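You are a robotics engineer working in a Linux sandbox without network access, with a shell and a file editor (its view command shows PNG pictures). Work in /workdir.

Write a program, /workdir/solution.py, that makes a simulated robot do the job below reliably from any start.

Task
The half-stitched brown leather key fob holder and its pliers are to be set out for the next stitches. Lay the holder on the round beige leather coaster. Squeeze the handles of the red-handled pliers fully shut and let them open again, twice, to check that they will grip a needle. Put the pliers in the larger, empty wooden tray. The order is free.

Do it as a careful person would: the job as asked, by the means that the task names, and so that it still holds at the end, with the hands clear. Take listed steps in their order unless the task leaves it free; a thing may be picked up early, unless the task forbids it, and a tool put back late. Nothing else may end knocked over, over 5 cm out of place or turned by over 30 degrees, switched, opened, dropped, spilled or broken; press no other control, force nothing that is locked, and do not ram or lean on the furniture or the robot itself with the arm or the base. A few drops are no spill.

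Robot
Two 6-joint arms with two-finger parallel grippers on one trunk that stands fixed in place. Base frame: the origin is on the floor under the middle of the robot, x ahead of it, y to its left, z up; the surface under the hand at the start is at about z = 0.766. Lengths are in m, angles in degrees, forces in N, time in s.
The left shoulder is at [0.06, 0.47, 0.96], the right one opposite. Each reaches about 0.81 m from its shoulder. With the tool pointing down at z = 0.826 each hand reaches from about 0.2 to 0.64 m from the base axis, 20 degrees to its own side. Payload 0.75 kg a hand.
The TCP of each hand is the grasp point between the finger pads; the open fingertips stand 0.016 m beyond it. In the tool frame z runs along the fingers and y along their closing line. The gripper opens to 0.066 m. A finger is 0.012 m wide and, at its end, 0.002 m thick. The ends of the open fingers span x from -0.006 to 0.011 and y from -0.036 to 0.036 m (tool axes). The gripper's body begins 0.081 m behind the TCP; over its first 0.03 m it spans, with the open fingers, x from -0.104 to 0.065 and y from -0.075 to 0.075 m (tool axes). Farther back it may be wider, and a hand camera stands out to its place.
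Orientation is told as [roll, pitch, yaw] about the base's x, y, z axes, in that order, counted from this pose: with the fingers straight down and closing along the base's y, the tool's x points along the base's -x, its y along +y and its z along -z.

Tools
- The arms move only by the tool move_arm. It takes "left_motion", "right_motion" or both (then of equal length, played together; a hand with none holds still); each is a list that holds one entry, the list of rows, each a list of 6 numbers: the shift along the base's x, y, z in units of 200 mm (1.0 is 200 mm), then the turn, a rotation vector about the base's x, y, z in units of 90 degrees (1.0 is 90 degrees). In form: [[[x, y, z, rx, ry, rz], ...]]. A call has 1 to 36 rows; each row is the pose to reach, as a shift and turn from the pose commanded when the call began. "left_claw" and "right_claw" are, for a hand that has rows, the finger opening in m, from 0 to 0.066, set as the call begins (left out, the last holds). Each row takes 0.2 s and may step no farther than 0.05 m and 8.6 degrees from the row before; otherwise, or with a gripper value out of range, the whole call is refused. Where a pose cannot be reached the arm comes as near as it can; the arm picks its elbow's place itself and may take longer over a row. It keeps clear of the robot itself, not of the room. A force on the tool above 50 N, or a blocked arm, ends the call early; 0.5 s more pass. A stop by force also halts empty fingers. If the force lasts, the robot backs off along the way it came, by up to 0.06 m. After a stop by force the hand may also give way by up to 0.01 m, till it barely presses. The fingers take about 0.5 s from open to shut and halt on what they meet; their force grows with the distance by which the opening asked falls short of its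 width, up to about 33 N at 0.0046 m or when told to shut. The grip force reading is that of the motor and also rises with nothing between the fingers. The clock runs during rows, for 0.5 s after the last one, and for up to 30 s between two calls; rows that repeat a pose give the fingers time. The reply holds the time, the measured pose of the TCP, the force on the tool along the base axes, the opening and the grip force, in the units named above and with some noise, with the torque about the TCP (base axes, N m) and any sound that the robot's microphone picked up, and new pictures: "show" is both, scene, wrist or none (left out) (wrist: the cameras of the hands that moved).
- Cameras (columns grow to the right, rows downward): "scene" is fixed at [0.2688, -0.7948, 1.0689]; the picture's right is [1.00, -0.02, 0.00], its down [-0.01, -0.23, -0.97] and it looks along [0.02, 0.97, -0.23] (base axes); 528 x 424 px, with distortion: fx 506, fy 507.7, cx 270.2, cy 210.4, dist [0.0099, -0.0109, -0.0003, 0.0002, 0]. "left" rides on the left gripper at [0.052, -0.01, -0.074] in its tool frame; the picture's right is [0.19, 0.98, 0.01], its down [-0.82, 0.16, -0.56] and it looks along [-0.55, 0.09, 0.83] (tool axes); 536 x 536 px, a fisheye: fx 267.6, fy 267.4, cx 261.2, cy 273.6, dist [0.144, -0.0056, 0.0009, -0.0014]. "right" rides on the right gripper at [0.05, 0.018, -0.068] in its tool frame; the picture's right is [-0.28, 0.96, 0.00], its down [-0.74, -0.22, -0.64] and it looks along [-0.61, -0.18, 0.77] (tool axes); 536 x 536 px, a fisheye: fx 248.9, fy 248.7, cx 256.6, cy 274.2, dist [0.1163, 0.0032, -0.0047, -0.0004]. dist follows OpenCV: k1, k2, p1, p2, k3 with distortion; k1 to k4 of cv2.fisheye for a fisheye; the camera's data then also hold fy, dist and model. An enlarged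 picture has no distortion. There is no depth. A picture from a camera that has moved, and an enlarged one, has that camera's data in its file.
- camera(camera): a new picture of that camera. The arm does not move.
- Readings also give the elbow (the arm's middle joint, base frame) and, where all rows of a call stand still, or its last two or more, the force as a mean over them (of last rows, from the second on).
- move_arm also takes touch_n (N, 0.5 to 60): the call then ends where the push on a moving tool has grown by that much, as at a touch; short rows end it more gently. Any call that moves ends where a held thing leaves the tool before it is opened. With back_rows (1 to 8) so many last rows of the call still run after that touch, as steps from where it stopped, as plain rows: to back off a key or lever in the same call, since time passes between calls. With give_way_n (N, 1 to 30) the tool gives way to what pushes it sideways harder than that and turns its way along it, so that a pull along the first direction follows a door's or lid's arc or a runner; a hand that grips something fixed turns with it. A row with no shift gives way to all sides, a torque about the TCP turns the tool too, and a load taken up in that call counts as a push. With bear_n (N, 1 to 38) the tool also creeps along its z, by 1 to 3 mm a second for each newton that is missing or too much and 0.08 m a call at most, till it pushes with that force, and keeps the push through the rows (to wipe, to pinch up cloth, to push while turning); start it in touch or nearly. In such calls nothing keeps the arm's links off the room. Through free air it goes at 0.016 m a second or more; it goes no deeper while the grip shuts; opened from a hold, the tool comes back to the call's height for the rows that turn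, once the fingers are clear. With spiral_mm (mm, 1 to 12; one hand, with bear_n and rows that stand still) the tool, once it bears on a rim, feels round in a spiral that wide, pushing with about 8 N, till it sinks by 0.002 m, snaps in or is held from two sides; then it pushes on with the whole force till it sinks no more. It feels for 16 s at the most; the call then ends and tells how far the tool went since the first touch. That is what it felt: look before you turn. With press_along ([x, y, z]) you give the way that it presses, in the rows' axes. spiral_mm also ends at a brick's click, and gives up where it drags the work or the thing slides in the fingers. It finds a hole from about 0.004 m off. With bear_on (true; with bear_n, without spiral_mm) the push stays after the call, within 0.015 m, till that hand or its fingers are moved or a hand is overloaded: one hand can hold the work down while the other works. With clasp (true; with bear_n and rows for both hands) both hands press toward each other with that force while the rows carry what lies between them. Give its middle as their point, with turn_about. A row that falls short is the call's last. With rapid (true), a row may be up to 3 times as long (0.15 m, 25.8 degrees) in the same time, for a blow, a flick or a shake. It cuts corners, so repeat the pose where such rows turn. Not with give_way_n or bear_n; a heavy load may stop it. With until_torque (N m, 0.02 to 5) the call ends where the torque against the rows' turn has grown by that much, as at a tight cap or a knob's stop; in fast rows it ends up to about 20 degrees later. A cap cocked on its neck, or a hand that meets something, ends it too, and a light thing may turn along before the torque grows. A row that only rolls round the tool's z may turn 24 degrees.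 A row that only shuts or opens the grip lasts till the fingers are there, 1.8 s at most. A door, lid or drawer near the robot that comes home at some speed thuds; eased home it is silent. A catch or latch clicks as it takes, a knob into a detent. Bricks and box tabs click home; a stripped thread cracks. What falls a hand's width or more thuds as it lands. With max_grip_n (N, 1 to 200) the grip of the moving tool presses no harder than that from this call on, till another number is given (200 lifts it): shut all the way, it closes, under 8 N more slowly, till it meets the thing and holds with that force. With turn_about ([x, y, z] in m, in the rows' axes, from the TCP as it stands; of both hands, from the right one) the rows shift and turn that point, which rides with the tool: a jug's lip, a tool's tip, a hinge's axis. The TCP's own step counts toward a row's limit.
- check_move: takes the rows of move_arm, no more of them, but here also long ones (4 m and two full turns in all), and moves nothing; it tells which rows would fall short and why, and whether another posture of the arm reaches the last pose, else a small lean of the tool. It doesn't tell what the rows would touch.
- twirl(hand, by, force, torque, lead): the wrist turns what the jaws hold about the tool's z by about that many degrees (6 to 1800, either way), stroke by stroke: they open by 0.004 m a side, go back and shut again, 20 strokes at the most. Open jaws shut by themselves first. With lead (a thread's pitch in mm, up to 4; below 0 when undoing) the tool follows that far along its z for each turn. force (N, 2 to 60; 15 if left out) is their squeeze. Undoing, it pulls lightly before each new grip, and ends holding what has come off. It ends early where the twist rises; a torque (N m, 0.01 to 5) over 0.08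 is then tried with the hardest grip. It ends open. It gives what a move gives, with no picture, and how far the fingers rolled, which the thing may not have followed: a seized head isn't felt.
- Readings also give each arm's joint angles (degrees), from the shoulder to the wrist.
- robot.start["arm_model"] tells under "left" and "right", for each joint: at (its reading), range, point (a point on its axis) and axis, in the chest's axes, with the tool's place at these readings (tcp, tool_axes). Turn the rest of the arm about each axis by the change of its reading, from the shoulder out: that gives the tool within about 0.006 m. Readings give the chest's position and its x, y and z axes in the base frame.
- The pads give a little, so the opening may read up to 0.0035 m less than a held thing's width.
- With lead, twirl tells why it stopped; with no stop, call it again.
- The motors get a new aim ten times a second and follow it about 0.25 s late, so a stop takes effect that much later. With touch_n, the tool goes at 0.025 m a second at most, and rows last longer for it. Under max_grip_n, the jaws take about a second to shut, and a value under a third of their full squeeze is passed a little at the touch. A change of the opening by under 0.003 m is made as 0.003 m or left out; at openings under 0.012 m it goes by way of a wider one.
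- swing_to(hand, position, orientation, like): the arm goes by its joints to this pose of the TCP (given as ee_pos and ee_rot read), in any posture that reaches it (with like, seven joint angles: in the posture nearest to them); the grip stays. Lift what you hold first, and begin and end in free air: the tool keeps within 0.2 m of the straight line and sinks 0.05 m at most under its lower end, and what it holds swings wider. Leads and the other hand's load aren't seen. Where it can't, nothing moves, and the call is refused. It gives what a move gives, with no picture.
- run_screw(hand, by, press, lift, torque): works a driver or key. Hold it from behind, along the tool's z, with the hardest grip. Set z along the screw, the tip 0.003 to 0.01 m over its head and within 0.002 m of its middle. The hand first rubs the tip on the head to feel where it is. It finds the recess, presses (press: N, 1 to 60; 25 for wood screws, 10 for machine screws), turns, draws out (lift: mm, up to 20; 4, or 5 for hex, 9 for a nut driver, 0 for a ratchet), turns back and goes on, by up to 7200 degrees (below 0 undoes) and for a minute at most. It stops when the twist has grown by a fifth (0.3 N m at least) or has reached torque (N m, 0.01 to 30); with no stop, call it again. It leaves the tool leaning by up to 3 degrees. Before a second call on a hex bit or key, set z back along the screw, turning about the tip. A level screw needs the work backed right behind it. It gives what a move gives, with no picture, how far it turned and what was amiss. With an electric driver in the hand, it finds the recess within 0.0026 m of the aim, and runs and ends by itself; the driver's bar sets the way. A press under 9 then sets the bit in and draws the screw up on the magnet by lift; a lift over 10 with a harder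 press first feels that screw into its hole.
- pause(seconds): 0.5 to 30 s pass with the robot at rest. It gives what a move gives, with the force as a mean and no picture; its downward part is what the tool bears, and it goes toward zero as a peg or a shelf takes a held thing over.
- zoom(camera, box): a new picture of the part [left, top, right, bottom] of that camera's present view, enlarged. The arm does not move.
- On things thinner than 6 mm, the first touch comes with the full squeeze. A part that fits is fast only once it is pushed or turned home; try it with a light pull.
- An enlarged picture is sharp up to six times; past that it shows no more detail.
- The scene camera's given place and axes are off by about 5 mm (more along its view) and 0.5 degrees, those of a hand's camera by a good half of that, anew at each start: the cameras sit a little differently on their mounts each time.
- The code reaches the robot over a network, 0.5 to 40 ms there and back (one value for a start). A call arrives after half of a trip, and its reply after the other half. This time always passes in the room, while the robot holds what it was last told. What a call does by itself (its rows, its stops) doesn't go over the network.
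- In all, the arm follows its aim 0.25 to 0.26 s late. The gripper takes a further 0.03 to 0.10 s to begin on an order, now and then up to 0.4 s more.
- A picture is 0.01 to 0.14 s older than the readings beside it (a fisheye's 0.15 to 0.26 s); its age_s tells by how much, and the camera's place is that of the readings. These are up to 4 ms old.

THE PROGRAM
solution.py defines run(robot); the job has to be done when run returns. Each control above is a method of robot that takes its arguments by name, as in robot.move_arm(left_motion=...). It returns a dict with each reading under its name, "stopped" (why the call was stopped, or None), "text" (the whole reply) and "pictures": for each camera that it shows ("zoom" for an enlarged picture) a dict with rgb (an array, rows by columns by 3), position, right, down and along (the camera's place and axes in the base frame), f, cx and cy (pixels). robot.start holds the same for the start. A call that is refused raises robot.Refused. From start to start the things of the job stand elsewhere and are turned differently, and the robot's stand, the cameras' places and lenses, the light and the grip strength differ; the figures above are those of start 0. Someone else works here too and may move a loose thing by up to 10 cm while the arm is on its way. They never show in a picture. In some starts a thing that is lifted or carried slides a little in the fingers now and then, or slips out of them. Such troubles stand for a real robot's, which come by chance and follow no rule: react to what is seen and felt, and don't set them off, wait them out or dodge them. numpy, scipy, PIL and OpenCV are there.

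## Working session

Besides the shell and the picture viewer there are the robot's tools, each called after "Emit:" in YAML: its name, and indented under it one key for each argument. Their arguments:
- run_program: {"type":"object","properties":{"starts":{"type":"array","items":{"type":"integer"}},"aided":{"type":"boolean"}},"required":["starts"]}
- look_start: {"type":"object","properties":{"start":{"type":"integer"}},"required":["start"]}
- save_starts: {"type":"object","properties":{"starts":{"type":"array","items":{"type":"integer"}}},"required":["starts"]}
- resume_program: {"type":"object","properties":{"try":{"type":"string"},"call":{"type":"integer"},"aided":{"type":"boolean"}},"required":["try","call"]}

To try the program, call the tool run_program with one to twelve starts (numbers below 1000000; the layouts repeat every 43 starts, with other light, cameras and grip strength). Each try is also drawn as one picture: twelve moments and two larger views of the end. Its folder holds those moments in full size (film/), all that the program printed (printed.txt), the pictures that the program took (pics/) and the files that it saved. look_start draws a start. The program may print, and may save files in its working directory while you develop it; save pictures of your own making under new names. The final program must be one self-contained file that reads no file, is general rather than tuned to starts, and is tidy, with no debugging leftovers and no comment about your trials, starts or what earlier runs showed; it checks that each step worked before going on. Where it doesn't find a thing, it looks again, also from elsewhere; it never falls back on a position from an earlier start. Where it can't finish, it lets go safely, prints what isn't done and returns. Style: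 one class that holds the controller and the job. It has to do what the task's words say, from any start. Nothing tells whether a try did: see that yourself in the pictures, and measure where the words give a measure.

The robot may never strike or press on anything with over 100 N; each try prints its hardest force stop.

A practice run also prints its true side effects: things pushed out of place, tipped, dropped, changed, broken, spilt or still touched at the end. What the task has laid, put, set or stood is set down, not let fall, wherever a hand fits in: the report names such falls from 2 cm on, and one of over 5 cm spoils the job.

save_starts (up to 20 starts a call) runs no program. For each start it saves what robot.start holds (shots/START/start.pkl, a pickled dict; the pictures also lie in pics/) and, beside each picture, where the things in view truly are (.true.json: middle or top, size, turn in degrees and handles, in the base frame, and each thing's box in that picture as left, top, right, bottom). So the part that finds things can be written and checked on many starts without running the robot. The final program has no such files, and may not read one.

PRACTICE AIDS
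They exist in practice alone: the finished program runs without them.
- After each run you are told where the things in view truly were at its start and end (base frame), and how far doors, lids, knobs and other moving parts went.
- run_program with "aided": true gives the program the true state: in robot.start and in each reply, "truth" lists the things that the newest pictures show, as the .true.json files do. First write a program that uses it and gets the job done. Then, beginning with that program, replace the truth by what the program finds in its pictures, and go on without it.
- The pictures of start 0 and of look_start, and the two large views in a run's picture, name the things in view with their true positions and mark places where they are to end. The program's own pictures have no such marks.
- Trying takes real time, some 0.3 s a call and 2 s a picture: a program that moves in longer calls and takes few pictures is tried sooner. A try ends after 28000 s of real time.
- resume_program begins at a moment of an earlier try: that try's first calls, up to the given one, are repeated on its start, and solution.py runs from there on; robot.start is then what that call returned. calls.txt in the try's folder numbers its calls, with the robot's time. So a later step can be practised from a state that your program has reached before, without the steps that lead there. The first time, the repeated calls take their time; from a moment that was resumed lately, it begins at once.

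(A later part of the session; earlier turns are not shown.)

```bash
cd /workdir && sed -n 980,1272p solution.py
```

```text
        """Places well inside the tray, best where a hand has room to squeeze the handles."""
        thing, tray = (self.arms[hand].things[key] for key in (name, "tray"))
        x, y, yaw = combinations(np.arange(-2, 3) * 0.012, (-0.015, 0, 0.015), np.arange(0, 360, 10) * DEG).T
        xy = tray.xy + turned(np.c_[x, y] + 0.03 * thing.size * heading(yaw), tray.yaw)
        room = depth_inside(tray, outline(name, placed(thing, xy, tray.yaw + yaw))).min(axis=-1)
        roomy = room > 0.01
        places = placed(thing, xy[roomy], tray.yaw + yaw[roomy])
        squeeze = np.min([self.strains(each, places, BOTH_HANDLES.plain) for each in self.hands], axis=(0, 1))
        return places, (0.02 / room[roomy]) ** 2 + np.minimum(3 * squeeze, 20)

    def on_coaster(self, hand, name):
        thing, coaster = (self.arms[hand].things[key] for key in (name, "coaster"))
        turn = np.arange(-170, 181, 10) * DEG
        return placed(thing, np.tile(coaster.xy, (len(turn), 1)), thing.yaw + turn), (turn / np.pi) ** 2

    def on_the_way(self, hand, name):
        """Places on the bare bench from which one of the hands can bring a thing to its base."""
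        thing, tray = (self.arms[hand].things[key] for key in (name, "tray"))
        x, y, turn = combinations(*[np.arange(-11, 12) * 0.02] * 2, np.arange(-160, 181, 20) * DEG).T
        xy, yaw = thing.xy + np.c_[x, y], thing.yaw + turn
        points = ground(name, placed(thing, xy, yaw))
        cost = (10 * self.hazard(points, 0.012) + 5 * self.brink(points) ** 2 + (turn / np.pi) ** 2
                + 6 * length(points.mean(axis=1) - ground(name, thing).mean(axis=0)))
        barred = depth_inside(tray, points) > -0.025
        for key in {"coaster", "holder", "pliers"} - {name}:
            barred |= length(points - outline(key, self.arms[hand].things[key]).mean(axis=0)) < 0.065
        cost[barred.any(axis=1)] = np.inf
        best = np.argsort(cost)[:500]
        places, onward = placed(thing, xy[best], yaw[best]), []
        grip, goal = self.ways(name)[0]
        grasps = grip.plain
        for taker in self.hands:
            goals, goal_cost = goal(taker, name)
            delivery = np.min(goal_cost + self.strains(taker, goals, grasps), axis=1, keepdims=True)
            astray = placed(thing, places.xy + 0.02 * unit(places.xy - self.arms[taker].shoulder[:2]), places.yaw)
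            pickup = 3 * self.strains(taker, places, grasps) + np.minimum(self.strains(taker, astray, grasps), 5)
            onward.append(grasps.cost[:, None] + pickup + delivery)
        return places, cost[best] + np.min(onward, axis=(0, 1))

    def load_at(self, hand, tip, yaw):
        """Where the thing that a hand holds is, with the tip at such places and the tool turned by yaw."""
        arm = self.arms[hand]
        grasp, origin = arm.load.grasp, arm.load.origin
        xy = tip[..., :2] - origin.size * turned([grasp.x, grasp.y], yaw - grasp.yaw)
        return placed(origin, xy, yaw - grasp.yaw, tip[..., 2] - arm.bench)

    def route(self, hand, place):
        """The bow of a way over bare bench, where a slip does no harm, and whether it crosses the tray's wall."""
        load, tray = self.arms[hand].load, self.arms[hand].things["tray"]
        start = self.coordinates(hand, *self.pose(hand))
        goal = self.coordinates(hand, *self.grasp_pose(hand, place, load.grasp))
        bows = combinations(np.arange(-10, 11) * 0.015, np.arange(-4, 5) * 0.015)
        paths = curve(start, goal, bows, np.linspace(0, 1, 31))
        passed = self.load_at(hand, paths[..., :3], paths[..., 5])
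        points = ground(load.name, passed)
        depth = depth_inside(tray, points)
        over_wall = (depth.max(axis=-1) > -0.015) & (depth.min(axis=-1) < 0)
        strain = np.minimum(self.strain(hand, passed, load.grasp, CARRY), 10) / 10
        risk = 0.1 + 4 * self.hazard(points, 0.012) + self.brink(points) ** 2 + np.maximum(over_wall, strain ** 2)
        best = np.argmin(dot(risk[:, 1:], length(np.diff(paths[..., :2], axis=1))))
        return bows[best], over_wall[best].any()

    # ------------------------------------------------------------------------------------ handling

    def approach(self, name, ways, hand):
        """Brings open fingers to just above a thing, looking at each height; starts over if it has moved."""
        level, in_doubt = 0, True
        for _ in range(16):
            if level < 2:
                plan = self.choose(ways, hand)
            hand, thing = plan.hand, self.arms[plan.hand].things[name]
            tip, axes = self.grasp_pose(hand, thing, plan.grasp, (HOVER, 0.06, 0.035, 0.0)[level])
            offset = self.coordinates(hand, tip, axes) - self.coordinates(hand, *self.pose(hand))
            if length(offset[:2]) + 0.04 * length(offset[3:]) > (np.inf, 0.07, 0.03, 0.012)[level]:
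                level = 0
                continue
            if level == 3:
                return plan
            if level == 0:
                self.park(other(hand))
                self.travel(hand, tip, axes)
            else:
                self.move(hand, tip, axes, CALM)
            level += 1
            if not self.spot(name, self.look(hand)) and in_doubt:
                self.inspect(hand, name)
                level, in_doubt = 0, displacement(name, thing, self.arms[hand].things[name]) > 0.005
        raise RuntimeError(f"the hand does not come to rest over the {name}")

    def touch_down(self, hand, thing, grasp):
        """Goes down a little beyond a grasp's pose, eases off, and tells how far above that pose it was halted."""
        tip, axes = self.grasp_pose(hand, thing, grasp)
        self.settle(hand, tip + 0.013 * UP, axes, 0.002)
        for share in (0.9, 0.4):
            self.move(hand, tip - PRESS * UP, axes, GENTLE)
            halt = self.pose(hand)[0][2]
            self.relax(hand, share)
            if self.pose(hand)[0][2] < halt + 0.0015:
                break
        return halt - tip[2]

    def straddle(self, name, ways, hand):
        """Sets the fingertips down on both sides of the part to be gripped."""
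        plan = self.approach(name, ways, hand)
        if plan.grasp.opening < OPEN:
            self.grip(plan.hand, plan.grasp.opening)
        height = self.touch_down(plan.hand, self.arms[plan.hand].things[name], plan.grasp)
        if height > 0.005:
            raise RuntimeError(f"the fingers were halted {height * 1000:.0f} mm too high at the {name}")
        return plan

    def clasp(self, plan):
        """Shuts the fingers, and checks by their opening that they have the right part between them."""
        grip, size = plan.grip, self.arms[plan.hand].things[plan.grip.name].size
        width = self.grip(plan.hand, 0.0, grip.force)
        if not grip.widths[0] < width / size < grip.widths[1]:
            self.grip(plan.hand, plan.grasp.opening)
            raise RuntimeError(f"the fingers shut to {width * 1000:.0f} mm at the {grip.name}")

    def rise(self, hand):
        """Draws the fingers up and clear of what they held, and opens them fully."""
        bench = self.arms[hand].bench
        if bench is not None and self.pose(hand)[0][2] < bench + 0.04:
            self.move_to_height(hand, bench + 0.05, 0.012)
        if bench is not None and self.pose(hand)[0][2] < bench + HOVER - 0.02:
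            self.move_to_height(hand, bench + HOVER)
        if self.state[hand + "_opening"] < OPEN - 0.004:
            self.grip(hand, OPEN)

    def carried(self, hand):
        """Where the thing that a hand holds is now."""
        tip, axes = self.pose(hand)
        return self.load_at(hand, tip, lean_and_yaw(axes)[1])

    def carry_to(self, hand, place):
        """Carries the load to above a place, no higher than it must."""
        arm = self.arms[hand]
        bow, over_wall = self.route(hand, place)
        tip, axes = self.grasp_pose(hand, place, arm.load.grasp, CARRY)
        tip[2] += over_wall * TRAY_RIM * arm.things["tray"].size - self.floor(hand, tip[:2])
        for _ in range(2):
            if self.pose(hand)[0][2] < tip[2] - 0.005:
                self.move_to_height(hand, tip[2], 0.012)
        self.move(hand, tip, axes, STEADY, bow)
        if self.state[hand + "_opening"] < EMPTY:
            raise RuntimeError(f"the {arm.load.name} slipped out")

    def check_tray(self, hand):
        """Makes sure, by the little that shows around the load, that the tray has not been moved."""
        view = self.look(hand)
        self.hide(view, self.arms[hand].load.name, self.carried(hand))
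        tray, shift = self.refit("tray", view)
        if tray.seen > 0.12 and (tray.support < 0.45 * tray.seen or shift > 0.015):
            raise RuntimeError("the tray is no longer where it was")

    def shed_threads(self, hand, grasp):
        """Looks whether the holder follows the open fingers on a thread; if so, presses it down to lever that off."""
        holder, press = self.arms[hand].things["holder"], grasp.copy()
        press.x, press.y, press.height, press.pitch = 0.004, -0.012, HOLDER_TOP * holder.size, grasp.pitch / 2
        self.move_to_height(hand, self.arms[hand].bench + 0.04, 0.012)
        for _ in range(3):
            self.move(hand, *self.grasp_pose(hand, holder, press, 0.022), CALM)
            if self.spot("holder", self.look(hand)):
                break
            for opening, above in ((OPEN, 0.012), (0.014, -0.014)):
                self.grip(hand, opening)
                self.move(hand, *self.grasp_pose(hand, holder, press, above), GENTLE)
            self.grip(hand, OPEN)

    def release(self, hand):
        """Opens the fingers and draws them up, noting for both hands that the load lies below them."""
        load, thing = self.arms[hand].load, self.carried(hand)
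        has_threads = load.name == "holder" and self.state[hand + "_opening"] > EMPTY
        del self.arms[other(hand)].things[load.name]
        self.note(hand, load.name, placed(thing, thing.xy, thing.yaw, self.floor(hand, self.pose(hand)[0][:2])))
        self.arms[hand].load = None
        self.grip(hand, load.grasp.opening)
        if has_threads:
            self.shed_threads(hand, load.grasp)
        self.rise(hand)

    def hand_for(self, name):
        """The hand that is to take a thing; before it counts as out of reach, each hand has a look of its own."""
        with suppress(LookupError):
            return self.choose(self.ways(name)).hand
        for hand in self.hands:
            self.inspect(hand, name)
        return self.choose(self.ways(name)).hand

    def transfer(self, name):
        """Takes a thing and sets it down on its base, or on the way there."""
        hand = self.hand_for(name)
        self.inspect(hand, BASES[name])
        plan = self.straddle(name, self.ways(name), hand)
        hand, arm = plan.hand, self.arms[plan.hand]
        self.set_down_by.pop(name, None)
        self.clasp(plan)
        arm.load = SimpleNamespace(name=name, grasp=squared_up(plan.grasp), origin=arm.things[name])
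        self.carry_to(hand, plan.place)
        if plan.targets == self.in_tray:
            self.check_tray(hand)
        if self.touch_down(hand, plan.place, arm.load.grasp) > 0.012:
            raise RuntimeError(f"the {name} met something on the way down")
        self.release(hand)
        if plan.targets != self.on_the_way:
            self.set_down_by[name] = hand

    def let_go(self):
        """After a trouble: puts back what is still held, and lifts both hands clear."""
        for hand, arm in self.arms.items():
            with suppress(RuntimeError, self.robot.Refused):
                if arm.load and self.grip(hand, 0.0) > EMPTY:
                    self.carry_to(hand, arm.load.origin)
                    self.touch_down(hand, arm.load.origin, arm.load.grasp)
            with suppress(RuntimeError, self.robot.Refused):
                if arm.load:
                    self.release(hand)
                self.rise(hand)

    # ------------------------------------------------------------------------------------- the job

    def find_things(self):
        """Finds all four things, and takes the line from the tray to the coaster for the front of the bench."""
        self.survey(list(SHAPES))
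        tray, coaster = (self.arms[self.hands[0]].things[name].xy for name in ("tray", "coaster"))
        middle, normal = (tray + coaster) / 2, turned(coaster - tray, np.pi / 2)
        away = middle - np.clip(middle, self.arms["right"].shoulder[:2], self.arms["left"].shoulder[:2])
        self.front = SimpleNamespace(xy=middle, inward=np.arctan2(*(normal * dot(normal, away))[::-1]))
        return True

    def deliver(self, name):
        """Tells whether a thing lies on its base, set down there by hand; if not, brings it a step nearer."""
        hand = self.set_down_by.get(name)
        if hand:
            self.inspect(hand, name, BASES[name])
            thing, base = (self.arms[hand].things[key] for key in (name, BASES[name]))
            if name == "pliers" and depth_inside(base, outline(name, thing)).min() > -0.003:
                return True
            if name == "holder" and length(thing.xy - base.xy) < 0.014:
                return True
        self.transfer(name)
        return False

    def test_pliers(self):
        """Squeezes the handles shut and lets them open, till that has been done twice."""
        if self.squeezes == 2:
            return True
        if not any(np.isfinite(self.plan(BOTH_HANDLES, self.in_place, hand).cost) for hand in self.hands):
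            self.transfer("pliers")
            return False
        plan = self.straddle("pliers", [(BOTH_HANDLES, self.in_place)], None)
        while self.squeezes < 2:
            self.clasp(plan)
            self.squeezes += 1
            self.grip(plan.hand, OPEN)
            if not self.spot("pliers", self.look(plan.hand)):
                raise RuntimeError("the handles are not seen open between the fingers")
        self.rise(plan.hand)
        return True

    def withdraw(self):
        for hand in SIDE:
            self.park(hand)
        return True

    def attempt(self, step):
        """Repeats a step till it tells that it is done, or till a thing is lost or out of reach."""
        for _ in range(12):
            try:
                if step():
                    return True
            except (RuntimeError, LookupError, self.robot.Refused) as trouble:
                print("Trouble:", trouble)
                self.let_go()
                if isinstance(trouble, LookupError):
                    break
        return False

    def run(self):
        steps = {"put the pliers in the tray": lambda: self.deliver("pliers"),
                 "squeeze the pliers shut twice": self.test_pliers,
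                 "lay the holder on the coaster": lambda: self.deliver("holder")}
        undone = list(steps)
        if self.attempt(self.find_things):
            for _ in range(2):  # the second round sees whether it all still holds
                undone = [task for task, step in steps.items() if not self.attempt(step)]
        self.attempt(self.withdraw)
        for task in undone:
            print("Not done:", task)


def run(robot):
    Job(robot).run()
```

Emit:
run_program:
  starts: [4327,4328,4329,4330,4332,4333,4334,4335,4336,4337]

```text
start 4327: the program ran to its end; ended at 239 s after 112 calls; force stops 0; side effects: none; picture: runs/038_start4327/film.png
truly, at the start (base frame, m): leather key fob holder middle [0.574, 0.048, 0.765], turned -142.0 degrees; leather coaster blank middle [0.306, 0.161, 0.755], turned -79.0 degrees; pliers handle middle [0.344, 0.006, 0.758], turned to 11.0 degrees (shut 11.0, open 0.0); needle-nose pliers middle [0.348, 0.03, 0.758], turned 151.0 degrees; finished work tray middle [0.347, -0.183, 0.765], turned 133.0 degrees; spare harness needle middle [0.45, 0.129, 0.754], turned -142.0 degrees; thread burner middle [0.487, -0.159, 0.762], turned -38.0 degrees; thread burner button middle [0.497, -0.167, 0.77], slid to -0.0 (shut 0.0, open 0.002); waxed thread middle [0.518, 0.025, 0.758]; car key fob unlock button middle [0.558, 0.044, 0.769], slid to -0.0 (shut 0.0, open 0.001); clamp screw middle [0.516, 0.33, 0.834], turned to 0.0 degrees (shut 0.0, open 720.0); bone folder middle [0.556, 0.186, 0.756], turned -19.0 degrees; opened needle packet middle [0.512, 0.256, 0.754], its own corners [[0.474, 0.283, 0.754], [0.489, 0.216, 0.754], [0.55, 0.23, 0.754], [0.535, 0.297, 0.754]], 100%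 lying open; car key fob middle [0.576, 0.049, 0.762], turned -142.0 degrees; thread tail middle [0.579, 0.01, 0.754]; clamp jaw middle [0.509, 0.404, 0.836], slid to 0.0 (shut 0.0, open 0.008)
truly, at the end (base frame, m): leather key fob holder middle [0.303, 0.158, 0.768], turned -91.0 degrees; leather coaster blank middle [0.306, 0.162, 0.755], turned -79.0 degrees; pliers handle middle [0.344, -0.197, 0.763], turned to 11.0 degrees (shut 11.0, open 0.0); needle-nose pliers middle [0.353, -0.174, 0.763], turned 139.0 degrees; finished work tray middle [0.349, -0.182, 0.765], turned 133.0 degrees; clamp jaw middle [0.509, 0.404, 0.836], slid to 0.0 (shut 0.0, open 0.008); clamp screw middle [0.516, 0.33, 0.834], turned to 0.0 degrees (shut 0.0, open 720.0); leather offcut middle [0.487, 0.476, 0.755], turned 29.0 degrees; car key fob middle [0.304, 0.16, 0.766], turned -91.0 degrees; car key fob unlock button middle [0.297, 0.143, 0.772], slid to -0.0 (shut 0.0, open 0.001); car key fob lock button middle [0.31, 0.143, 0.772], slid to -0.0 (shut 0.0, open 0.001); opened needle packet middle [0.512, 0.256, 0.754], its own corners [[0.474, 0.283, 0.754], [0.489, 0.216, 0.754], [0.55, 0.23, 0.754], [0.535, 0.297, 0.754]], 100% lying open; leather offcut middle [0.574, 0.514, 0.755], turned -15.0 degrees; leather wallet back middle [0.599, -0.472, 0.757], turned -81.0 degrees; thread burner button middle [0.497, -0.167, 0.77], slid to -0.0 (shut 0.0, open 0.002); thread burner middle [0.487, -0.159, 0.762], turned -38.0 degrees
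truly, parts that move: pliers handle turns from 11 (shut) to 0 (open) degrees: 11 at the start, -0 to 11 on the way, 11 at the end; thread burner button slides from 0 (shut) to 2 (open) mm: -0 at the start, -0 to -0 on the way, -0 at the end; car key fob unlock button slides from 0 (shut) to 1 (open) mm: -0 at the start, -0 to -0 on the way, -0 at the end; clamp screw turns from 0 (shut) to 720 (open) degrees: 0 at the start, 0 to 0 on the way, 0 at the end; clamp jaw slides from 0 (shut) to 8 (open) mm: 0 at the start, 0 to 0 on the way, 0 at the end; car key fob lock button slides from 0 (shut) to 1 (open) mm: -0 at the start, -0 to -0 on the way, -0 at the end; red key loop ring turns from -140 (shut) to 140 (open) degrees: -0 at the start, -0 to -0 on the way, -0 at the end

start 4328: the program ran to its end; ended at 258 s after 123 calls; force stops 0; side effects: none; picture: runs/038_start4328/film.png
truly, at the start (base frame, m): leather key fob holder middle [0.543, -0.486, 0.769], turned -150.0 degrees; leather coaster blank middle [0.362, -0.326, 0.76], turned 113.0 degrees; pliers handle middle [0.288, -0.445, 0.763], turned to 11.0 degrees (shut 11.0, open 0.0); needle-nose pliers middle [0.273, -0.426, 0.763], turned -160.0 degrees; finished work tray middle [0.269, -0.799, 0.77], turned 176.0 degrees; clamp jaw middle [0.525, -0.13, 0.839], slid to 0.0 (shut 0.0, open 0.007); clamp screw middle [0.521, -0.202, 0.838], turned to 0.0 degrees (shut 0.0, open 720.0); leather offcut middle [0.568, -0.053, 0.76], turned 57.0 degrees; waxed thread middle [0.489, -0.548, 0.759]; opened needle packet middle [0.509, -0.274, 0.759], its own corners [[0.475, -0.243, 0.759], [0.481, -0.311, 0.759], [0.543, -0.305, 0.759], [0.536, -0.238, 0.759]], 100%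 lying open; bone folder middle [0.543, -0.348, 0.761], turned -27.0 degrees; leather offcut middle [0.592, -0.065, 0.76], turned -15.0 degrees; thread tail middle [0.543, -0.523, 0.759]; punching pad middle [0.592, 0.125, 0.789], turned -95.0 degrees; granite slab middle [0.592, 0.125, 0.772], turned -92.0 degrees; harness needle middle [0.593, -0.522, 0.759], turned -180.0 degrees
truly, at the end (base frame, m): leather key fob holder middle [0.364, -0.328, 0.773], turned -149.0 degrees; leather coaster blank middle [0.364, -0.328, 0.76], turned 114.0 degrees; pliers handle middle [0.271, -0.807, 0.769], turned to 11.0 degrees (shut 11.0, open 0.0); needle-nose pliers middle [0.261, -0.785, 0.768], turned -176.0 degrees; finished work tray middle [0.268, -0.807, 0.77], turned 175.0 degrees; car key fob lock button middle [0.354, -0.34, 0.777], slid to -0.0 (shut 0.0, open 0.001); car key fob unlock button middle [0.348, -0.329, 0.777], slid to -0.0 (shut 0.0, open 0.001); thread tail middle [0.377, -0.37, 0.762]; car key fob middle [0.366, -0.326, 0.77], turned -149.0 degrees; waxed thread middle [0.434, -0.492, 0.76]; waxed thread middle [0.504, -0.457, 0.764]; bone folder middle [0.543, -0.348, 0.761], turned -27.0 degrees; opened needle packet middle [0.509, -0.274, 0.759], its own corners [[0.475, -0.243, 0.759], [0.481, -0.311, 0.759], [0.543, -0.305, 0.759], [0.536, -0.238, 0.759]], 100% lying open; clamp screw middle [0.521, -0.202, 0.838], turned to 0.0 degrees (shut 0.0, open 720.0); harness needle middle [0.593, -0.522, 0.759], turned -180.0 degrees; clamp jaw middle [0.525, -0.13, 0.839], slid to 0.0 (shut 0.0, open 0.007)
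truly, parts that move: pliers handle turns from 11 (shut) to 0 (open) degrees: 11 at the start, -0 to 11 on the way, 11 at the end; clamp jaw slides from 0 (shut) to 7 (open) mm: 0 at the start, 0 to 0 on the way, 0 at the end; clamp screw turns from 0 (shut) to 720 (open) degrees: 0 at the start, 0 to 0 on the way, 0 at the end; thread burner button slides from 0 (shut) to 2 (open) mm: -0 at the start, -0 to -0 on the way, -0 at the end; car key fob unlock button slides from 0 (shut) to 1 (open) mm: -0 at the start, -0 to -0 on the way, -0 at the end; car key fob lock button slides from 0 (shut) to 1 (open) mm: -0 at the start, -0 to -0 on the way, -0 at the end; red key loop ring turns from -140 (shut) to 140 (open) degrees: -0 at the start, -0 to -0 on the way, -0 at the end; press ram slides from 0 (shut) to 26 (open) mm: -0 at the start, -0 to -0 on the way, -0 at the end

start 4329: the program ran to its end; ended at 285 s after 132 calls; force stops 0; side effects: none; picture: runs/038_start4329/film.png
truly, at the start (base frame, m): leather key fob holder middle [0.537, -0.1, 0.767], turned -151.0 degrees; leather coaster blank middle [0.317, 0.091, 0.757], turned 54.0 degrees; pliers handle middle [0.322, -0.101, 0.76], turned to 11.0 degrees (shut 11.0, open 0.0); needle-nose pliers middle [0.304, -0.118, 0.76], turned -66.0 degrees; finished work tray middle [0.304, -0.434, 0.767], turned -43.0 degrees; thread burner button middle [0.403, -0.334, 0.772], slid to -0.0 (shut 0.0, open 0.002); thread spool middle [0.519, -0.439, 0.777], turned -96.0 degrees; thread burner middle [0.407, -0.322, 0.764], turned -111.0 degrees; pencil middle [0.563, -0.368, 0.759], turned -159.0 degrees; snap setting anvil middle [0.61, -0.411, 0.768], turned -148.0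 degrees; harness needle middle [0.508, -0.22, 0.756], turned 119.0 degrees; waxed thread middle [0.459, -0.195, 0.762]; dye dish middle [0.598, -0.505, 0.773], turned -94.0 degrees; spare harness needle middle [0.415, 0.029, 0.756], turned -142.0 degrees; broken needle point middle [0.442, 0.018, 0.756], turned -134.0 degrees; spare harness needle middle [0.468, -0.05, 0.756], turned -143.0 degrees
truly, at the end (base frame, m): leather key fob holder middle [0.315, 0.089, 0.77], turned -140.0 degrees; leather coaster blank middle [0.317, 0.092, 0.757], turned 54.0 degrees; pliers handle middle [0.302, -0.45, 0.766], turned to 11.0 degrees (shut 11.0, open 0.0); needle-nose pliers middle [0.309, -0.426, 0.766], turned 145.0 degrees; finished work tray middle [0.305, -0.433, 0.767], turned -43.0 degrees; thread burner button middle [0.403, -0.334, 0.772], slid to -0.0 (shut 0.0, open 0.002); thread burner middle [0.407, -0.322, 0.764], turned -111.0 degrees; lid middle [0.314, -0.689, 0.87], turned -50.0 degrees; thread spool middle [0.519, -0.439, 0.777], turned -96.0 degrees; saddle tan dye bottle middle [0.314, -0.689, 0.815], turned -50.0 degrees; clamp jaw middle [0.527, 0.262, 0.838], slid to 0.0 (shut 0.0, open 0.008); leather wallet back middle [0.485, -0.616, 0.759], turned -90.0 degrees; pencil middle [0.563, -0.368, 0.759], turned -159.0 degrees; clamp screw middle [0.522, 0.188, 0.837], turned to 0.0 degrees (shut 0.0, open 720.0); leather offcut middle [0.572, 0.341, 0.757], turned 34.0 degrees; punching pad middle [0.602, 0.519, 0.786], turned -96.0 degrees
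truly, parts that move: pliers handle turns from 11 (shut) to 0 (open) degrees: 11 at the start, -0 to 11 on the way, 11 at the end; thread burner button slides from 0 (shut) to 2 (open) mm: -0 at the start, -0 to -0 on the way, -0 at the end; bench lamp head turns from -35 (shut) to 25 (open) degrees: -0 at the start, -0 to -0 on the way, -0 at the end; clamp jaw slides from 0 (shut) to 8 (open) mm: 0 at the start, 0 to 0 on the way, 0 at the end; clamp screw turns from 0 (shut) to 720 (open) degrees: 0 at the start, 0 to 0 on the way, 0 at the end; car key fob unlock button slides from 0 (shut) to 1 (open) mm: -0 at the start, -0 to -0 on the way, -0 at the end; car key fob lock button slides from 0 (shut) to 1 (open) mm: -0 at the start, -0 to -0 on the way, -0 at the end
Trouble: the right hand was stopped: stopped in row 6 (right hand): the held thing left the tool; the commanded pose is now the measured one

start 4330: the program ran to its end; ended at 354 s after 180 calls; force stops 0; side effects: none; picture: runs/038_start4330/film.png
truly, at the start (base frame, m): leather key fob holder middle [0.624, 0.095, 0.793], turned -141.0 degrees; leather coaster blank middle [0.376, 0.236, 0.783], turned 142.0 degrees; pliers handle middle [0.453, 0.0, 0.786], turned to 11.0 degrees (shut 11.0, open 0.0); needle-nose pliers middle [0.428, 0.003, 0.786], turned -117.0 degrees; finished work tray middle [0.432, -0.216, 0.794], turned 105.0 degrees; spare harness needle middle [0.527, 0.142, 0.782], turned -137.0 degrees; thread burner button middle [0.541, -0.176, 0.798], slid to -0.0 (shut 0.0, open 0.002); clamp screw middle [0.559, 0.384, 0.864], turned to 0.0 degrees (shut 0.0, open 720.0); thread burner middle [0.541, -0.163, 0.789], turned -92.0 degrees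; spare harness needle middle [0.563, 0.122, 0.782], turned -124.0 degrees; opened needle packet middle [0.557, 0.308, 0.782], its own corners [[0.518, 0.334, 0.781], [0.534, 0.266, 0.781], [0.597, 0.282, 0.781], [0.58, 0.35, 0.781]], 100% lying open; bone folder middle [0.604, 0.237, 0.784], turned -18.0 degrees; car key fob unlock button middle [0.608, 0.091, 0.797], slid to -0.0 (shut 0.0, open 0.001); clamp jaw middle [0.551, 0.459, 0.865], slid to 0.0 (shut 0.0, open 0.008); waxed thread middle [0.615, -0.01, 0.782]; harness needle middle [0.626, 0.015, 0.782], turned 35.0 degrees
truly, at the end (base frame, m): leather key fob holder middle [0.375, 0.236, 0.796], turned 116.0 degrees; leather coaster blank middle [0.376, 0.236, 0.783], turned 142.0 degrees; pliers handle middle [0.417, -0.225, 0.792], turned to 11.0 degrees (shut 11.0, open 0.0); needle-nose pliers middle [0.436, -0.209, 0.792], turned 111.0 degrees; finished work tray middle [0.428, -0.219, 0.794], turned 104.0 degrees; car key fob lock button middle [0.363, 0.246, 0.8], slid to -0.0 (shut 0.0, open 0.001); car key fob unlock button middle [0.375, 0.252, 0.8], slid to -0.0 (shut 0.0, open 0.001); car key fob middle [0.377, 0.233, 0.793], turned 116.0 degrees; lid middle [0.535, -0.474, 0.891], turned -116.0 degrees; clamp jaw middle [0.551, 0.459, 0.865], slid to 0.0 (shut 0.0, open 0.008); clamp screw middle [0.559, 0.384, 0.864], turned to 0.0 degrees (shut 0.0, open 720.0); thread tail middle [0.359, 0.195, 0.784]; saddle tan dye bottle middle [0.535, -0.474, 0.838], turned -116.0 degrees; opened needle packet middle [0.557, 0.308, 0.782], its own corners [[0.518, 0.334, 0.781], [0.534, 0.266, 0.781], [0.597, 0.282, 0.781], [0.58, 0.35, 0.781]], 100% lying open; leather offcut middle [0.552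, 0.563, 0.783], turned 36.0 degrees; leather offcut middle [0.621, 0.385, 0.783], turned -89.0 degrees
truly, parts that move: pliers handle turns from 11 (shut) to 0 (open) degrees: 11 at the start, -0 to 11 on the way, 11 at the end; thread burner button slides from 0 (shut) to 2 (open) mm: -0 at the start, -0 to -0 on the way, -0 at the end; clamp screw turns from 0 (shut) to 720 (open) degrees: 0 at the start, 0 to 0 on the way, 0 at the end; car key fob unlock button slides from 0 (shut) to 1 (open) mm: -0 at the start, -0 to -0 on the way, -0 at the end; clamp jaw slides from 0 (shut) to 8 (open) mm: 0 at the start, 0 to 0 on the way, 0 at the end; car key fob lock button slides from 0 (shut) to 1 (open) mm: -0 at the start, -0 to -0 on the way, -0 at the end
Trouble: the left hand was stopped: stopped in row 8 (left hand): the held thing left the tool; the commanded pose is now the measured one

start 4332: the program ran to its end; ended at 261 s after 128 calls; force stops 0; side effects: none; picture: runs/038_start4332/film.png
truly, at the start (base frame, m): leather key fob holder middle [0.619, -0.012, 0.84], turned -143.0 degrees; leather coaster blank middle [0.307, 0.134, 0.83], turned 44.0 degrees; pliers handle middle [0.431, -0.006, 0.833], turned to 11.0 degrees (shut 11.0, open 0.0); needle-nose pliers middle [0.405, -0.001, 0.833], turned -120.0 degrees; finished work tray middle [0.405, -0.324, 0.84], turned -154.0 degrees; spare harness needle middle [0.483, 0.071, 0.828], turned -60.0 degrees; spare harness needle middle [0.499, 0.067, 0.828], turned -64.0 degrees; spare harness needle middle [0.484, 0.032, 0.828], turned -138.0 degrees; broken needle point middle [0.51, 0.103, 0.828], turned -99.0 degrees; opened needle packet middle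 [0.555, 0.218, 0.829], its own corners [[0.514, 0.248, 0.828], [0.529, 0.174, 0.828], [0.597, 0.188, 0.828], [0.582, 0.262, 0.828]], 100% lying open; clamp screw middle [0.561, 0.299, 0.916], turned to 0.0 degrees (shut 0.0, open 720.0); bone folder middle [0.602, 0.14, 0.831], turned -20.0 degrees; lid middle [0.599, -0.423, 0.979], turned -180.0 degrees; thread burner button middle [0.617, -0.248, 0.846], slid to -0.0 (shut 0.0, open 0.002); car key fob unlock button middle [0.601, -0.016, 0.844], slid to -0.0 (shut 0.0, open 0.001); thread burner middle [0.619, -0.234, 0.837], turned -102.0 degrees
truly, at the end (base frame, m): leather key fob holder middle [0.3, 0.128, 0.844], turned -145.0 degrees; leather coaster blank middle [0.306, 0.134, 0.83], turned 44.0 degrees; pliers handle middle [0.41, -0.338, 0.839], turned to 11.0 degrees (shut 11.0, open 0.0); needle-nose pliers middle [0.391, -0.319, 0.838], turned -154.0 degrees; finished work tray middle [0.405, -0.323, 0.84], turned -154.0 degrees; clamp jaw middle [0.555, 0.38, 0.918], slid to 0.0 (shut 0.0, open 0.008); clamp screw middle [0.561, 0.299, 0.916], turned to 0.0 degrees (shut 0.0, open 720.0); lid middle [0.599, -0.423, 0.979], turned -180.0 degrees; edge gum bottle middle [0.599, -0.423, 0.906], turned -180.0 degrees; leather offcut middle [0.57, 0.475, 0.829], turned 2.0 degrees; thread tail middle [0.33, 0.084, 0.831]; opened needle packet middle [0.555, 0.218, 0.829], its own corners [[0.514, 0.248, 0.828], [0.529, 0.174, 0.828], [0.597, 0.188, 0.828], [0.582, 0.262, 0.828]], 100% lying open; leather offcut middle [0.628, 0.5, 0.829], turned -16.0 degrees; thread burner button middle [0.617, -0.248, 0.846], slid to -0.0 (shut 0.0, open 0.002); punching pad middle [0.599, 0.671, 0.861], turned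 -88.0 degrees; leather offcut middle [0.658, 0.296, 0.829], turned -50.0 degrees
truly, parts that move: pliers handle turns from 11 (shut) to 0 (open) degrees: 11 at the start, -0 to 11 on the way, 11 at the end; clamp screw turns from 0 (shut) to 720 (open) degrees: 0 at the start, 0 to 0 on the way, 0 at the end; thread burner button slides from 0 (shut) to 2 (open) mm: -0 at the start, -0 to -0 on the way, -0 at the end; car key fob unlock button slides from 0 (shut) to 1 (open) mm: -0 at the start, -0 to -0 on the way, -0 at the end; clamp jaw slides from 0 (shut) to 8 (open) mm: 0 at the start, 0 to 0 on the way, 0 at the end; car key fob lock button slides from 0 (shut) to 1 (open) mm: -0 at the start, -0 to -0 on the way, -0 at the end; burnisher spindle turns from 0 (shut) to 360 (open) degrees: 0 at the start, 0 to 0 on the way, 0 at the end; burnisher switch turns from -13 (shut) to 13 (open) degrees: -13 at the start, -13 to -13 on the way, -13 at the end

start 4333: the program ran to its end; ended at 237 s after 113 calls; force stops 0; side effects: none; picture: runs/038_start4333/film.png
truly, at the start (base frame, m): leather key fob holder middle [0.583, 0.037, 0.794], turned -144.0 degrees; leather coaster blank middle [0.4, 0.194, 0.784], turned -27.0 degrees; pliers handle middle [0.301, 0.013, 0.787], turned to 11.0 degrees (shut 11.0, open 0.0); needle-nose pliers middle [0.28, 0.028, 0.787], turned -144.0 degrees; finished work tray middle [0.349, -0.297, 0.795], turned 17.0 degrees; thread burner middle [0.476, -0.221, 0.79], turned -71.0 degrees; thread burner button middle [0.48, -0.234, 0.799], slid to -0.0 (shut 0.0, open 0.002); lid middle [0.63, -0.263, 0.896], turned 72.0 degrees; waxed thread middle [0.554, -0.014, 0.791]; harness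 needle middle [0.594, -0.079, 0.783], turned 97.0 degrees; black dye bottle middle [0.63, -0.263, 0.841], turned 72.0 degrees; broken needle point middle [0.483, 0.152, 0.783], turned -86.0 degrees; spare harness needle middle [0.481, 0.108, 0.783], turned -112.0 degrees; car key fob lock button middle [0.575, 0.022, 0.798], slid to -0.0 (shut 0.0, open 0.001); spare harness needle middle [0.511, 0.059, 0.783], turned -123.0 degrees; car key fob unlock button middle [0.567, 0.033, 0.798], slid to -0.0 (shut 0.0, open 0.001)
truly, at the end (base frame, m): leather key fob holder middle [0.396, 0.19, 0.797], turned -114.0 degrees; leather coaster blank middle [0.4, 0.195, 0.784], turned -27.0 degrees; pliers handle middle [0.362, -0.316, 0.793], turned to 11.0 degrees (shut 11.0, open 0.0); needle-nose pliers middle [0.346, -0.297, 0.793], turned -158.0 degrees; finished work tray middle [0.354, -0.303, 0.795], turned 17.0 degrees; lid middle [0.43, -0.55, 0.896], turned -137.0 degrees; saddle tan dye bottle middle [0.43, -0.55, 0.841], turned -137.0 degrees; clamp jaw middle [0.528, 0.403, 0.866], slid to 0.0 (shut 0.0, open 0.008); clamp screw middle [0.532, 0.327, 0.865], turned to 0.0 degrees (shut 0.0, open 720.0); thread burner button middle [0.48, -0.234, 0.799], slid to -0.0 (shut 0.0, open 0.002); thread burner middle [0.476, -0.221, 0.79], turned -71.0 degrees; thread tail middle [0.421, 0.159, 0.786]; opened needle packet middle [0.526, 0.252, 0.783], its own corners [[0.488, 0.28, 0.782], [0.501, 0.211, 0.782], [0.564, 0.224, 0.782], [0.551, 0.292, 0.782]], 100% lying open; thread spool middle [0.604, -0.34, 0.803], turned -19.0 degrees; leather wallet back middle [0.594, -0.495, 0.785], turned -83.0 degrees; leather offcut middle [0.596, 0.514, 0.784], turned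 -17.0 degrees
truly, parts that move: pliers handle turns from 11 (shut) to 0 (open) degrees: 11 at the start, -0 to 11 on the way, 11 at the end; thread burner button slides from 0 (shut) to 2 (open) mm: -0 at the start, -0 to -0 on the way, -0 at the end; car key fob lock button slides from 0 (shut) to 1 (open) mm: -0 at the start, -0 to -0 on the way, -0 at the end; car key fob unlock button slides from 0 (shut) to 1 (open) mm: -0 at the start, -0 to -0 on the way, -0 at the end; clamp jaw slides from 0 (shut) to 8 (open) mm: 0 at the start, 0 to 0 on the way, 0 at the end; clamp screw turns from 0 (shut) to 720 (open) degrees: 0 at the start, 0 to 0 on the way, 0 at the end

start 4334: the program ran to its end; ended at 266 s after 130 calls; force stops 0; side effects: none; picture: runs/038_start4334/film.png
truly, at the start (base frame, m): leather key fob holder middle [0.609, 0.11, 0.832], turned -148.0 degrees; leather coaster blank middle [0.433, 0.319, 0.822], turned 151.0 degrees; pliers handle middle [0.37, 0.083, 0.825], turned to 11.0 degrees (shut 11.0, open 0.0); needle-nose pliers middle [0.344, 0.076, 0.825], turned -94.0 degrees; finished work tray middle [0.353, -0.267, 0.832], turned 94.0 degrees; thread burner middle [0.556, -0.17, 0.829], turned -42.0 degrees; thread burner button middle [0.566, -0.179, 0.838], slid to -0.0 (shut 0.0, open 0.002); waxed thread middle [0.555, 0.071, 0.821]; lid middle [0.455, 0.538, 0.962], turned 16.0 degrees; clamp screw middle [0.58, 0.421, 0.907], turned to 0.0 degrees (shut 0.0, open 720.0); thread spool middle [0.618, -0.281, 0.845], turned -110.0 degrees; opened needle packet middle [0.567, 0.342, 0.821], its own corners [[0.53, 0.375, 0.82], [0.538, 0.302, 0.82], [0.605, 0.309, 0.82], [0.597, 0.383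, 0.82]], 100% lying open; edge gum bottle middle [0.455, 0.538, 0.893], turned 16.0 degrees; bone folder middle [0.607, 0.262, 0.823], turned -25.0 degrees; pencil middle [0.69, -0.15, 0.824], turned 149.0 degrees; clamp jaw middle [0.582, 0.501, 0.909], slid to 0.0 (shut 0.0, open 0.008)
truly, at the end (base frame, m): leather key fob holder middle [0.427, 0.319, 0.836], turned -168.0 degrees; leather coaster blank middle [0.434, 0.318, 0.822], turned 151.0 degrees; pliers handle middle [0.372, -0.259, 0.831], turned to 11.0 degrees (shut 11.0, open 0.0); needle-nose pliers middle [0.348, -0.27, 0.831], turned -83.0 degrees; finished work tray middle [0.355, -0.266, 0.832], turned 94.0 degrees; lid middle [0.455, 0.538, 0.962], turned 16.0 degrees; edge gum bottle middle [0.455, 0.538, 0.893], turned 16.0 degrees; car key fob unlock button middle [0.41, 0.322, 0.84], slid to -0.0 (shut 0.0, open 0.001); car key fob lock button middle [0.413, 0.309, 0.84], slid to -0.0 (shut 0.0, open 0.001); car key fob middle [0.43, 0.319, 0.833], turned -168.0 degrees; thread tail middle [0.438, 0.267, 0.824]; clamp screw middle [0.58, 0.421, 0.907], turned to 0.0 degrees (shut 0.0, open 720.0); clamp jaw middle [0.582, 0.501, 0.909], slid to 0.0 (shut 0.0, open 0.008); spare harness needle middle [0.484, 0.244, 0.82], turned -119.0 degrees; opened needle packet middle [0.567, 0.342, 0.821], its own corners [[0.53, 0.375, 0.82], [0.538, 0.302, 0.82], [0.605, 0.309, 0.82], [0.597, 0.383, 0.82]], 100% lying open; leather wallet back middle [0.575, -0.45, 0.823], turned -87.0 degrees
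truly, parts that move: pliers handle turns from 11 (shut) to 0 (open) degrees: 11 at the start, -0 to 11 on the way, 11 at the end; thread burner button slides from 0 (shut) to 2 (open) mm: -0 at the start, -0 to -0 on the way, -0 at the end; clamp screw turns from 0 (shut) to 720 (open) degrees: 0 at the start, 0 to 0 on the way, 0 at the end; clamp jaw slides from 0 (shut) to 8 (open) mm: 0 at the start, 0 to 0 on the way, 0 at the end; car key fob lock button slides from 0 (shut) to 1 (open) mm: -0 at the start, -0 to -0 on the way, -0 at the end; car key fob unlock button slides from 0 (shut) to 1 (open) mm: -0 at the start, -0 to -0 on the way, -0 at the end

start 4335: the program ran to its end; ended at 249 s after 122 calls; force stops 0; side effects: none; picture: runs/038_start4335/film.png
truly, at the start (base frame, m): leather key fob holder middle [0.644, 0.176, 0.869], turned -149.0 degrees; leather coaster blank middle [0.352, 0.327, 0.859], turned 169.0 degrees; pliers handle middle [0.3, 0.129, 0.862], turned to 11.0 degrees (shut 11.0, open 0.0); needle-nose pliers middle [0.273, 0.12, 0.862], turned -91.0 degrees; finished work tray middle [0.407, -0.147, 0.87], turned 72.0 degrees; thread burner button middle [0.547, -0.075, 0.876], slid to -0.0 (shut 0.0, open 0.002); thread burner middle [0.55, -0.061, 0.866], turned -101.0 degrees; lid middle [0.495, 0.501, 0.992], turned 85.0 degrees; spare harness needle middle [0.503, 0.293, 0.857], turned -154.0 degrees; waxed thread middle [0.583, 0.105, 0.857]; spare harness needle middle [0.546, 0.261, 0.857], turned -90.0 degrees; black dye bottle middle [0.495, 0.501, 0.927], turned 85.0 degrees; car key fob lock button middle [0.633, 0.162, 0.874], slid to -0.0 (shut 0.0, open 0.001); car key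 fob unlock button middle [0.625, 0.174, 0.874], slid to -0.0 (shut 0.0, open 0.001); thread tail middle [0.645, 0.134, 0.858]; harness needle middle [0.667, 0.098, 0.857], turned 82.0 degrees
truly, at the end (base frame, m): leather key fob holder middle [0.351, 0.325, 0.873], turned -161.0 degrees; leather coaster blank middle [0.354, 0.325, 0.859], turned 169.0 degrees; pliers handle middle [0.426, -0.145, 0.868], turned to 11.0 degrees (shut 11.0, open 0.0); needle-nose pliers middle [0.398, -0.148, 0.868], turned -102.0 degrees; finished work tray middle [0.408, -0.147, 0.87], turned 72.0 degrees; car key fob unlock button middle [0.332, 0.327, 0.878], slid to -0.0 (shut 0.0, open 0.001); car key fob lock button middle [0.337, 0.313, 0.878], slid to -0.0 (shut 0.0, open 0.001); car key fob middle [0.353, 0.326, 0.87], turned -161.0 degrees; lid middle [0.495, 0.501, 0.992], turned 85.0 degrees; thread tail middle [0.385, 0.28, 0.86]; black dye bottle middle [0.495, 0.501, 0.927], turned 85.0 degrees; spare harness needle middle [0.503, 0.293, 0.857], turned -154.0 degrees; clamp screw middle [0.618, 0.501, 0.948], turned to 0.0 degrees (shut 0.0, open 720.0); spare harness needle middle [0.546, 0.261, 0.857], turned -90.0 degrees; opened needle packet middle [0.604, 0.419, 0.858], its own corners [[0.565, 0.454, 0.857], [0.572, 0.377, 0.857], [0.643, 0.384, 0.857], [0.636, 0.461, 0.857]], 100% lying open; leather wallet back middle [0.599, -0.409, 0.86], turned -88.0 degrees
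truly, parts that move: pliers handle turns from 11 (shut) to 0 (open) degrees: 11 at the start, -0 to 11 on the way, 11 at the end; thread burner button slides from 0 (shut) to 2 (open) mm: -0 at the start, -0 to -0 on the way, -0 at the end; car key fob lock button slides from 0 (shut) to 1 (open) mm: -0 at the start, -0 to -0 on the way, -0 at the end; car key fob unlock button slides from 0 (shut) to 1 (open) mm: -0 at the start, -0 to -0 on the way, -0 at the end; clamp screw turns from 0 (shut) to 720 (open) degrees: 0 at the start, 0 to 0 on the way, 0 at the end; clamp jaw slides from 0 (shut) to 9 (open) mm: 0 at the start, 0 to 0 on the way, 0 at the end; burnisher spindle turns from 0 (shut) to 360 (open) degrees: 0 at the start, 0 to 0 on the way, 0 at the end

start 4336: the program ran to its end; ended at 298 s after 145 calls; force stops 0; side effects: none; picture: runs/038_start4336/film.png
truly, at the start (base frame, m): leather key fob holder middle [0.637, 0.12, 0.832], turned -142.0 degrees; leather coaster blank middle [0.447, 0.243, 0.821], turned 15.0 degrees; pliers handle middle [0.35, 0.12, 0.824], turned to 11.0 degrees (shut 11.0, open 0.0); needle-nose pliers middle [0.324, 0.112, 0.824], turned -91.0 degrees; finished work tray middle [0.442, -0.187, 0.833], turned 100.0 degrees; clamp screw middle [0.575, 0.428, 0.907], turned to 0.0 degrees (shut 0.0, open 720.0); clamp jaw middle [0.569, 0.508, 0.909], slid to 0.0 (shut 0.0, open 0.008); opened needle packet middle [0.571, 0.347, 0.82], its own corners [[0.53, 0.376, 0.82], [0.546, 0.304, 0.82], [0.612, 0.318, 0.82], [0.596, 0.391, 0.82]], 100% lying open; bone folder middle [0.619, 0.271, 0.823], turned -19.0 degrees; spare harness needle middle [0.534, 0.17, 0.82], turned -99.0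 degrees; spare harness needle middle [0.525, 0.157, 0.82], turned -94.0 degrees; glue spatula middle [0.708, 0.313, 0.822], turned -32.0 degrees; leather offcut middle [0.694, 0.418, 0.821], turned -49.0 degrees; waxed thread middle [0.58, 0.058, 0.82]; leather offcut middle [0.62, 0.593, 0.821], turned 66.0 degrees; beeswax cake middle [0.791, 0.34, 0.827], turned -49.0 degrees
truly, at the end (base frame, m): leather key fob holder middle [0.448, 0.243, 0.835], turned 165.0 degrees; leather coaster blank middle [0.448, 0.242, 0.821], turned 14.0 degrees; pliers handle middle [0.455, -0.177, 0.831], turned to 11.0 degrees (shut 11.0, open 0.0); needle-nose pliers middle [0.433, -0.192, 0.831], turned -75.0 degrees; finished work tray middle [0.442, -0.187, 0.833], turned 100.0 degrees; lid middle [0.494, -0.49, 0.943], turned 122.0 degrees; saddle tan dye bottle middle [0.494, -0.49, 0.884], turned 122.0 degrees; car key fob unlock button middle [0.434, 0.255, 0.84], slid to -0.0 (shut 0.0, open 0.001); car key fob lock button middle [0.43, 0.241, 0.84], slid to -0.0 (shut 0.0, open 0.001); car key fob middle [0.451, 0.243, 0.833], turned 164.0 degrees; clamp screw middle [0.575, 0.428, 0.907], turned to 0.0 degrees (shut 0.0, open 720.0); clamp jaw middle [0.569, 0.508, 0.909], slid to 0.0 (shut 0.0, open 0.008); thread tail middle [0.446, 0.188, 0.823]; opened needle packet middle [0.571, 0.347, 0.82], its own corners [[0.53, 0.376, 0.82], [0.546, 0.304, 0.82], [0.612, 0.318, 0.82], [0.596, 0.391, 0.82]], 100% lying open; lid middle [0.657, -0.304, 0.943], turned -5.0 degrees; spare harness needle middle [0.524, 0.167, 0.82], turned -97.0 degrees
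truly, parts that move: pliers handle turns from 11 (shut) to 0 (open) degrees: 11 at the start, -0 to 11 on the way, 11 at the end; clamp screw turns from 0 (shut) to 720 (open) degrees: 0 at the start, 0 to 0 on the way, 0 at the end; clamp jaw slides from 0 (shut) to 8 (open) mm: 0 at the start, 0 to 0 on the way, 0 at the end; thread burner button slides from 0 (shut) to 2 (open) mm: -0 at the start, -0 to -0 on the way, -0 at the end; car key fob unlock button slides from 0 (shut) to 1 (open) mm: -0 at the start, -0 to -0 on the way, -0 at the end; car key fob lock button slides from 0 (shut) to 1 (open) mm: -0 at the start, -0 to -0 on the way, -0 at the end

start 4337: the program ran to its end; ended at 237 s after 117 calls; force stops 0; side effects: none; picture: runs/038_start4337/film.png
truly, at the start (base frame, m): leather key fob holder middle [0.579, 0.029, 0.743], turned -140.0 degrees; leather coaster blank middle [0.319, 0.146, 0.734], turned 55.0 degrees; pliers handle middle [0.319, 0.013, 0.737], turned to 11.0 degrees (shut 11.0, open 0.0); needle-nose pliers middle [0.343, 0.014, 0.737], turned 74.0 degrees; finished work tray middle [0.341, -0.227, 0.743], turned 91.0 degrees; spare harness needle middle [0.449, 0.143, 0.733], turned -52.0 degrees; clamp screw middle [0.513, 0.301, 0.811], turned to 0.0 degrees (shut 0.0, open 720.0); spare harness needle middle [0.441, 0.102, 0.733], turned -84.0 degrees; opened needle packet middle [0.513, 0.23, 0.733], its own corners [[0.475, 0.254, 0.733], [0.492, 0.19, 0.732], [0.55, 0.205, 0.733], [0.534, 0.27, 0.732]], 100% lying open; spare harness needle middle [0.494, 0.051, 0.733], turned -65.0 degrees; bone folder middle [0.558, 0.163, 0.735], turned -17.0 degrees; clamp jaw middle [0.505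, 0.373, 0.812], slid to 0.0 (shut 0.0, open 0.007); lid middle [0.512, -0.426, 0.855], turned -37.0 degrees; thread burner button middle [0.555, -0.233, 0.749], slid to -0.0 (shut 0.0, open 0.002); thread burner middle [0.558, -0.221, 0.74], turned -103.0 degrees; glue spatula middle [0.629, 0.199, 0.735], turned -36.0 degrees
truly, at the end (base frame, m): leather key fob holder middle [0.317, 0.144, 0.747], turned -127.0 degrees; leather coaster blank middle [0.319, 0.146, 0.734], turned 55.0 degrees; pliers handle middle [0.329, -0.233, 0.742], turned to 11.0 degrees (shut 11.0, open 0.0); needle-nose pliers middle [0.35, -0.222, 0.742], turned 99.0 degrees; finished work tray middle [0.342, -0.226, 0.743], turned 91.0 degrees; lid middle [0.512, -0.426, 0.855], turned -37.0 degrees; clamp jaw middle [0.505, 0.373, 0.812], slid to 0.0 (shut 0.0, open 0.007); leather offcut middle [0.461, 0.443, 0.734], turned 61.0 degrees; clamp screw middle [0.513, 0.301, 0.811], turned to 0.0 degrees (shut 0.0, open 720.0); edge gum bottle middle [0.512, -0.426, 0.796], turned -37.0 degrees; leather offcut middle [0.541, 0.481, 0.734], turned 10.0 degrees; opened needle packet middle [0.513, 0.23, 0.733], its own corners [[0.475, 0.254, 0.733], [0.492, 0.19, 0.732], [0.55, 0.205, 0.733], [0.534, 0.27, 0.732]], 100% lying open; punching pad middle [0.53, 0.631, 0.765], turned -85.0 degrees; spare harness needle middle [0.449, 0.143, 0.733], turned -52.0 degrees; granite slab middle [0.53, 0.631, 0.747], turned -82.0 degrees; leather offcut middle [0.591, 0.304, 0.734], turned -80.0 degrees
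truly, parts that move: pliers handle turns from 11 (shut) to 0 (open) degrees: 11 at the start, -0 to 11 on the way, 11 at the end; clamp screw turns from 0 (shut) to 720 (open) degrees: 0 at the start, 0 to 0 on the way, 0 at the end; clamp jaw slides from 0 (shut) to 7 (open) mm: 0 at the start, 0 to 0 on the way, 0 at the end; thread burner button slides from 0 (shut) to 2 (open) mm: -0 at the start, -0 to -0 on the way, -0 at the end; car key fob lock button slides from 0 (shut) to 1 (open) mm: -0 at the start, -0 to -0 on the way, -0 at the end; car key fob unlock button slides from 0 (shut) to 1 (open) mm: -0 at the start, -0 to -0 on the way, -0 at the end; red key loop ring turns from -140 (shut) to 140 (open) degrees: -0 at the start, -0 to -0 on the way, -0 at the end
```

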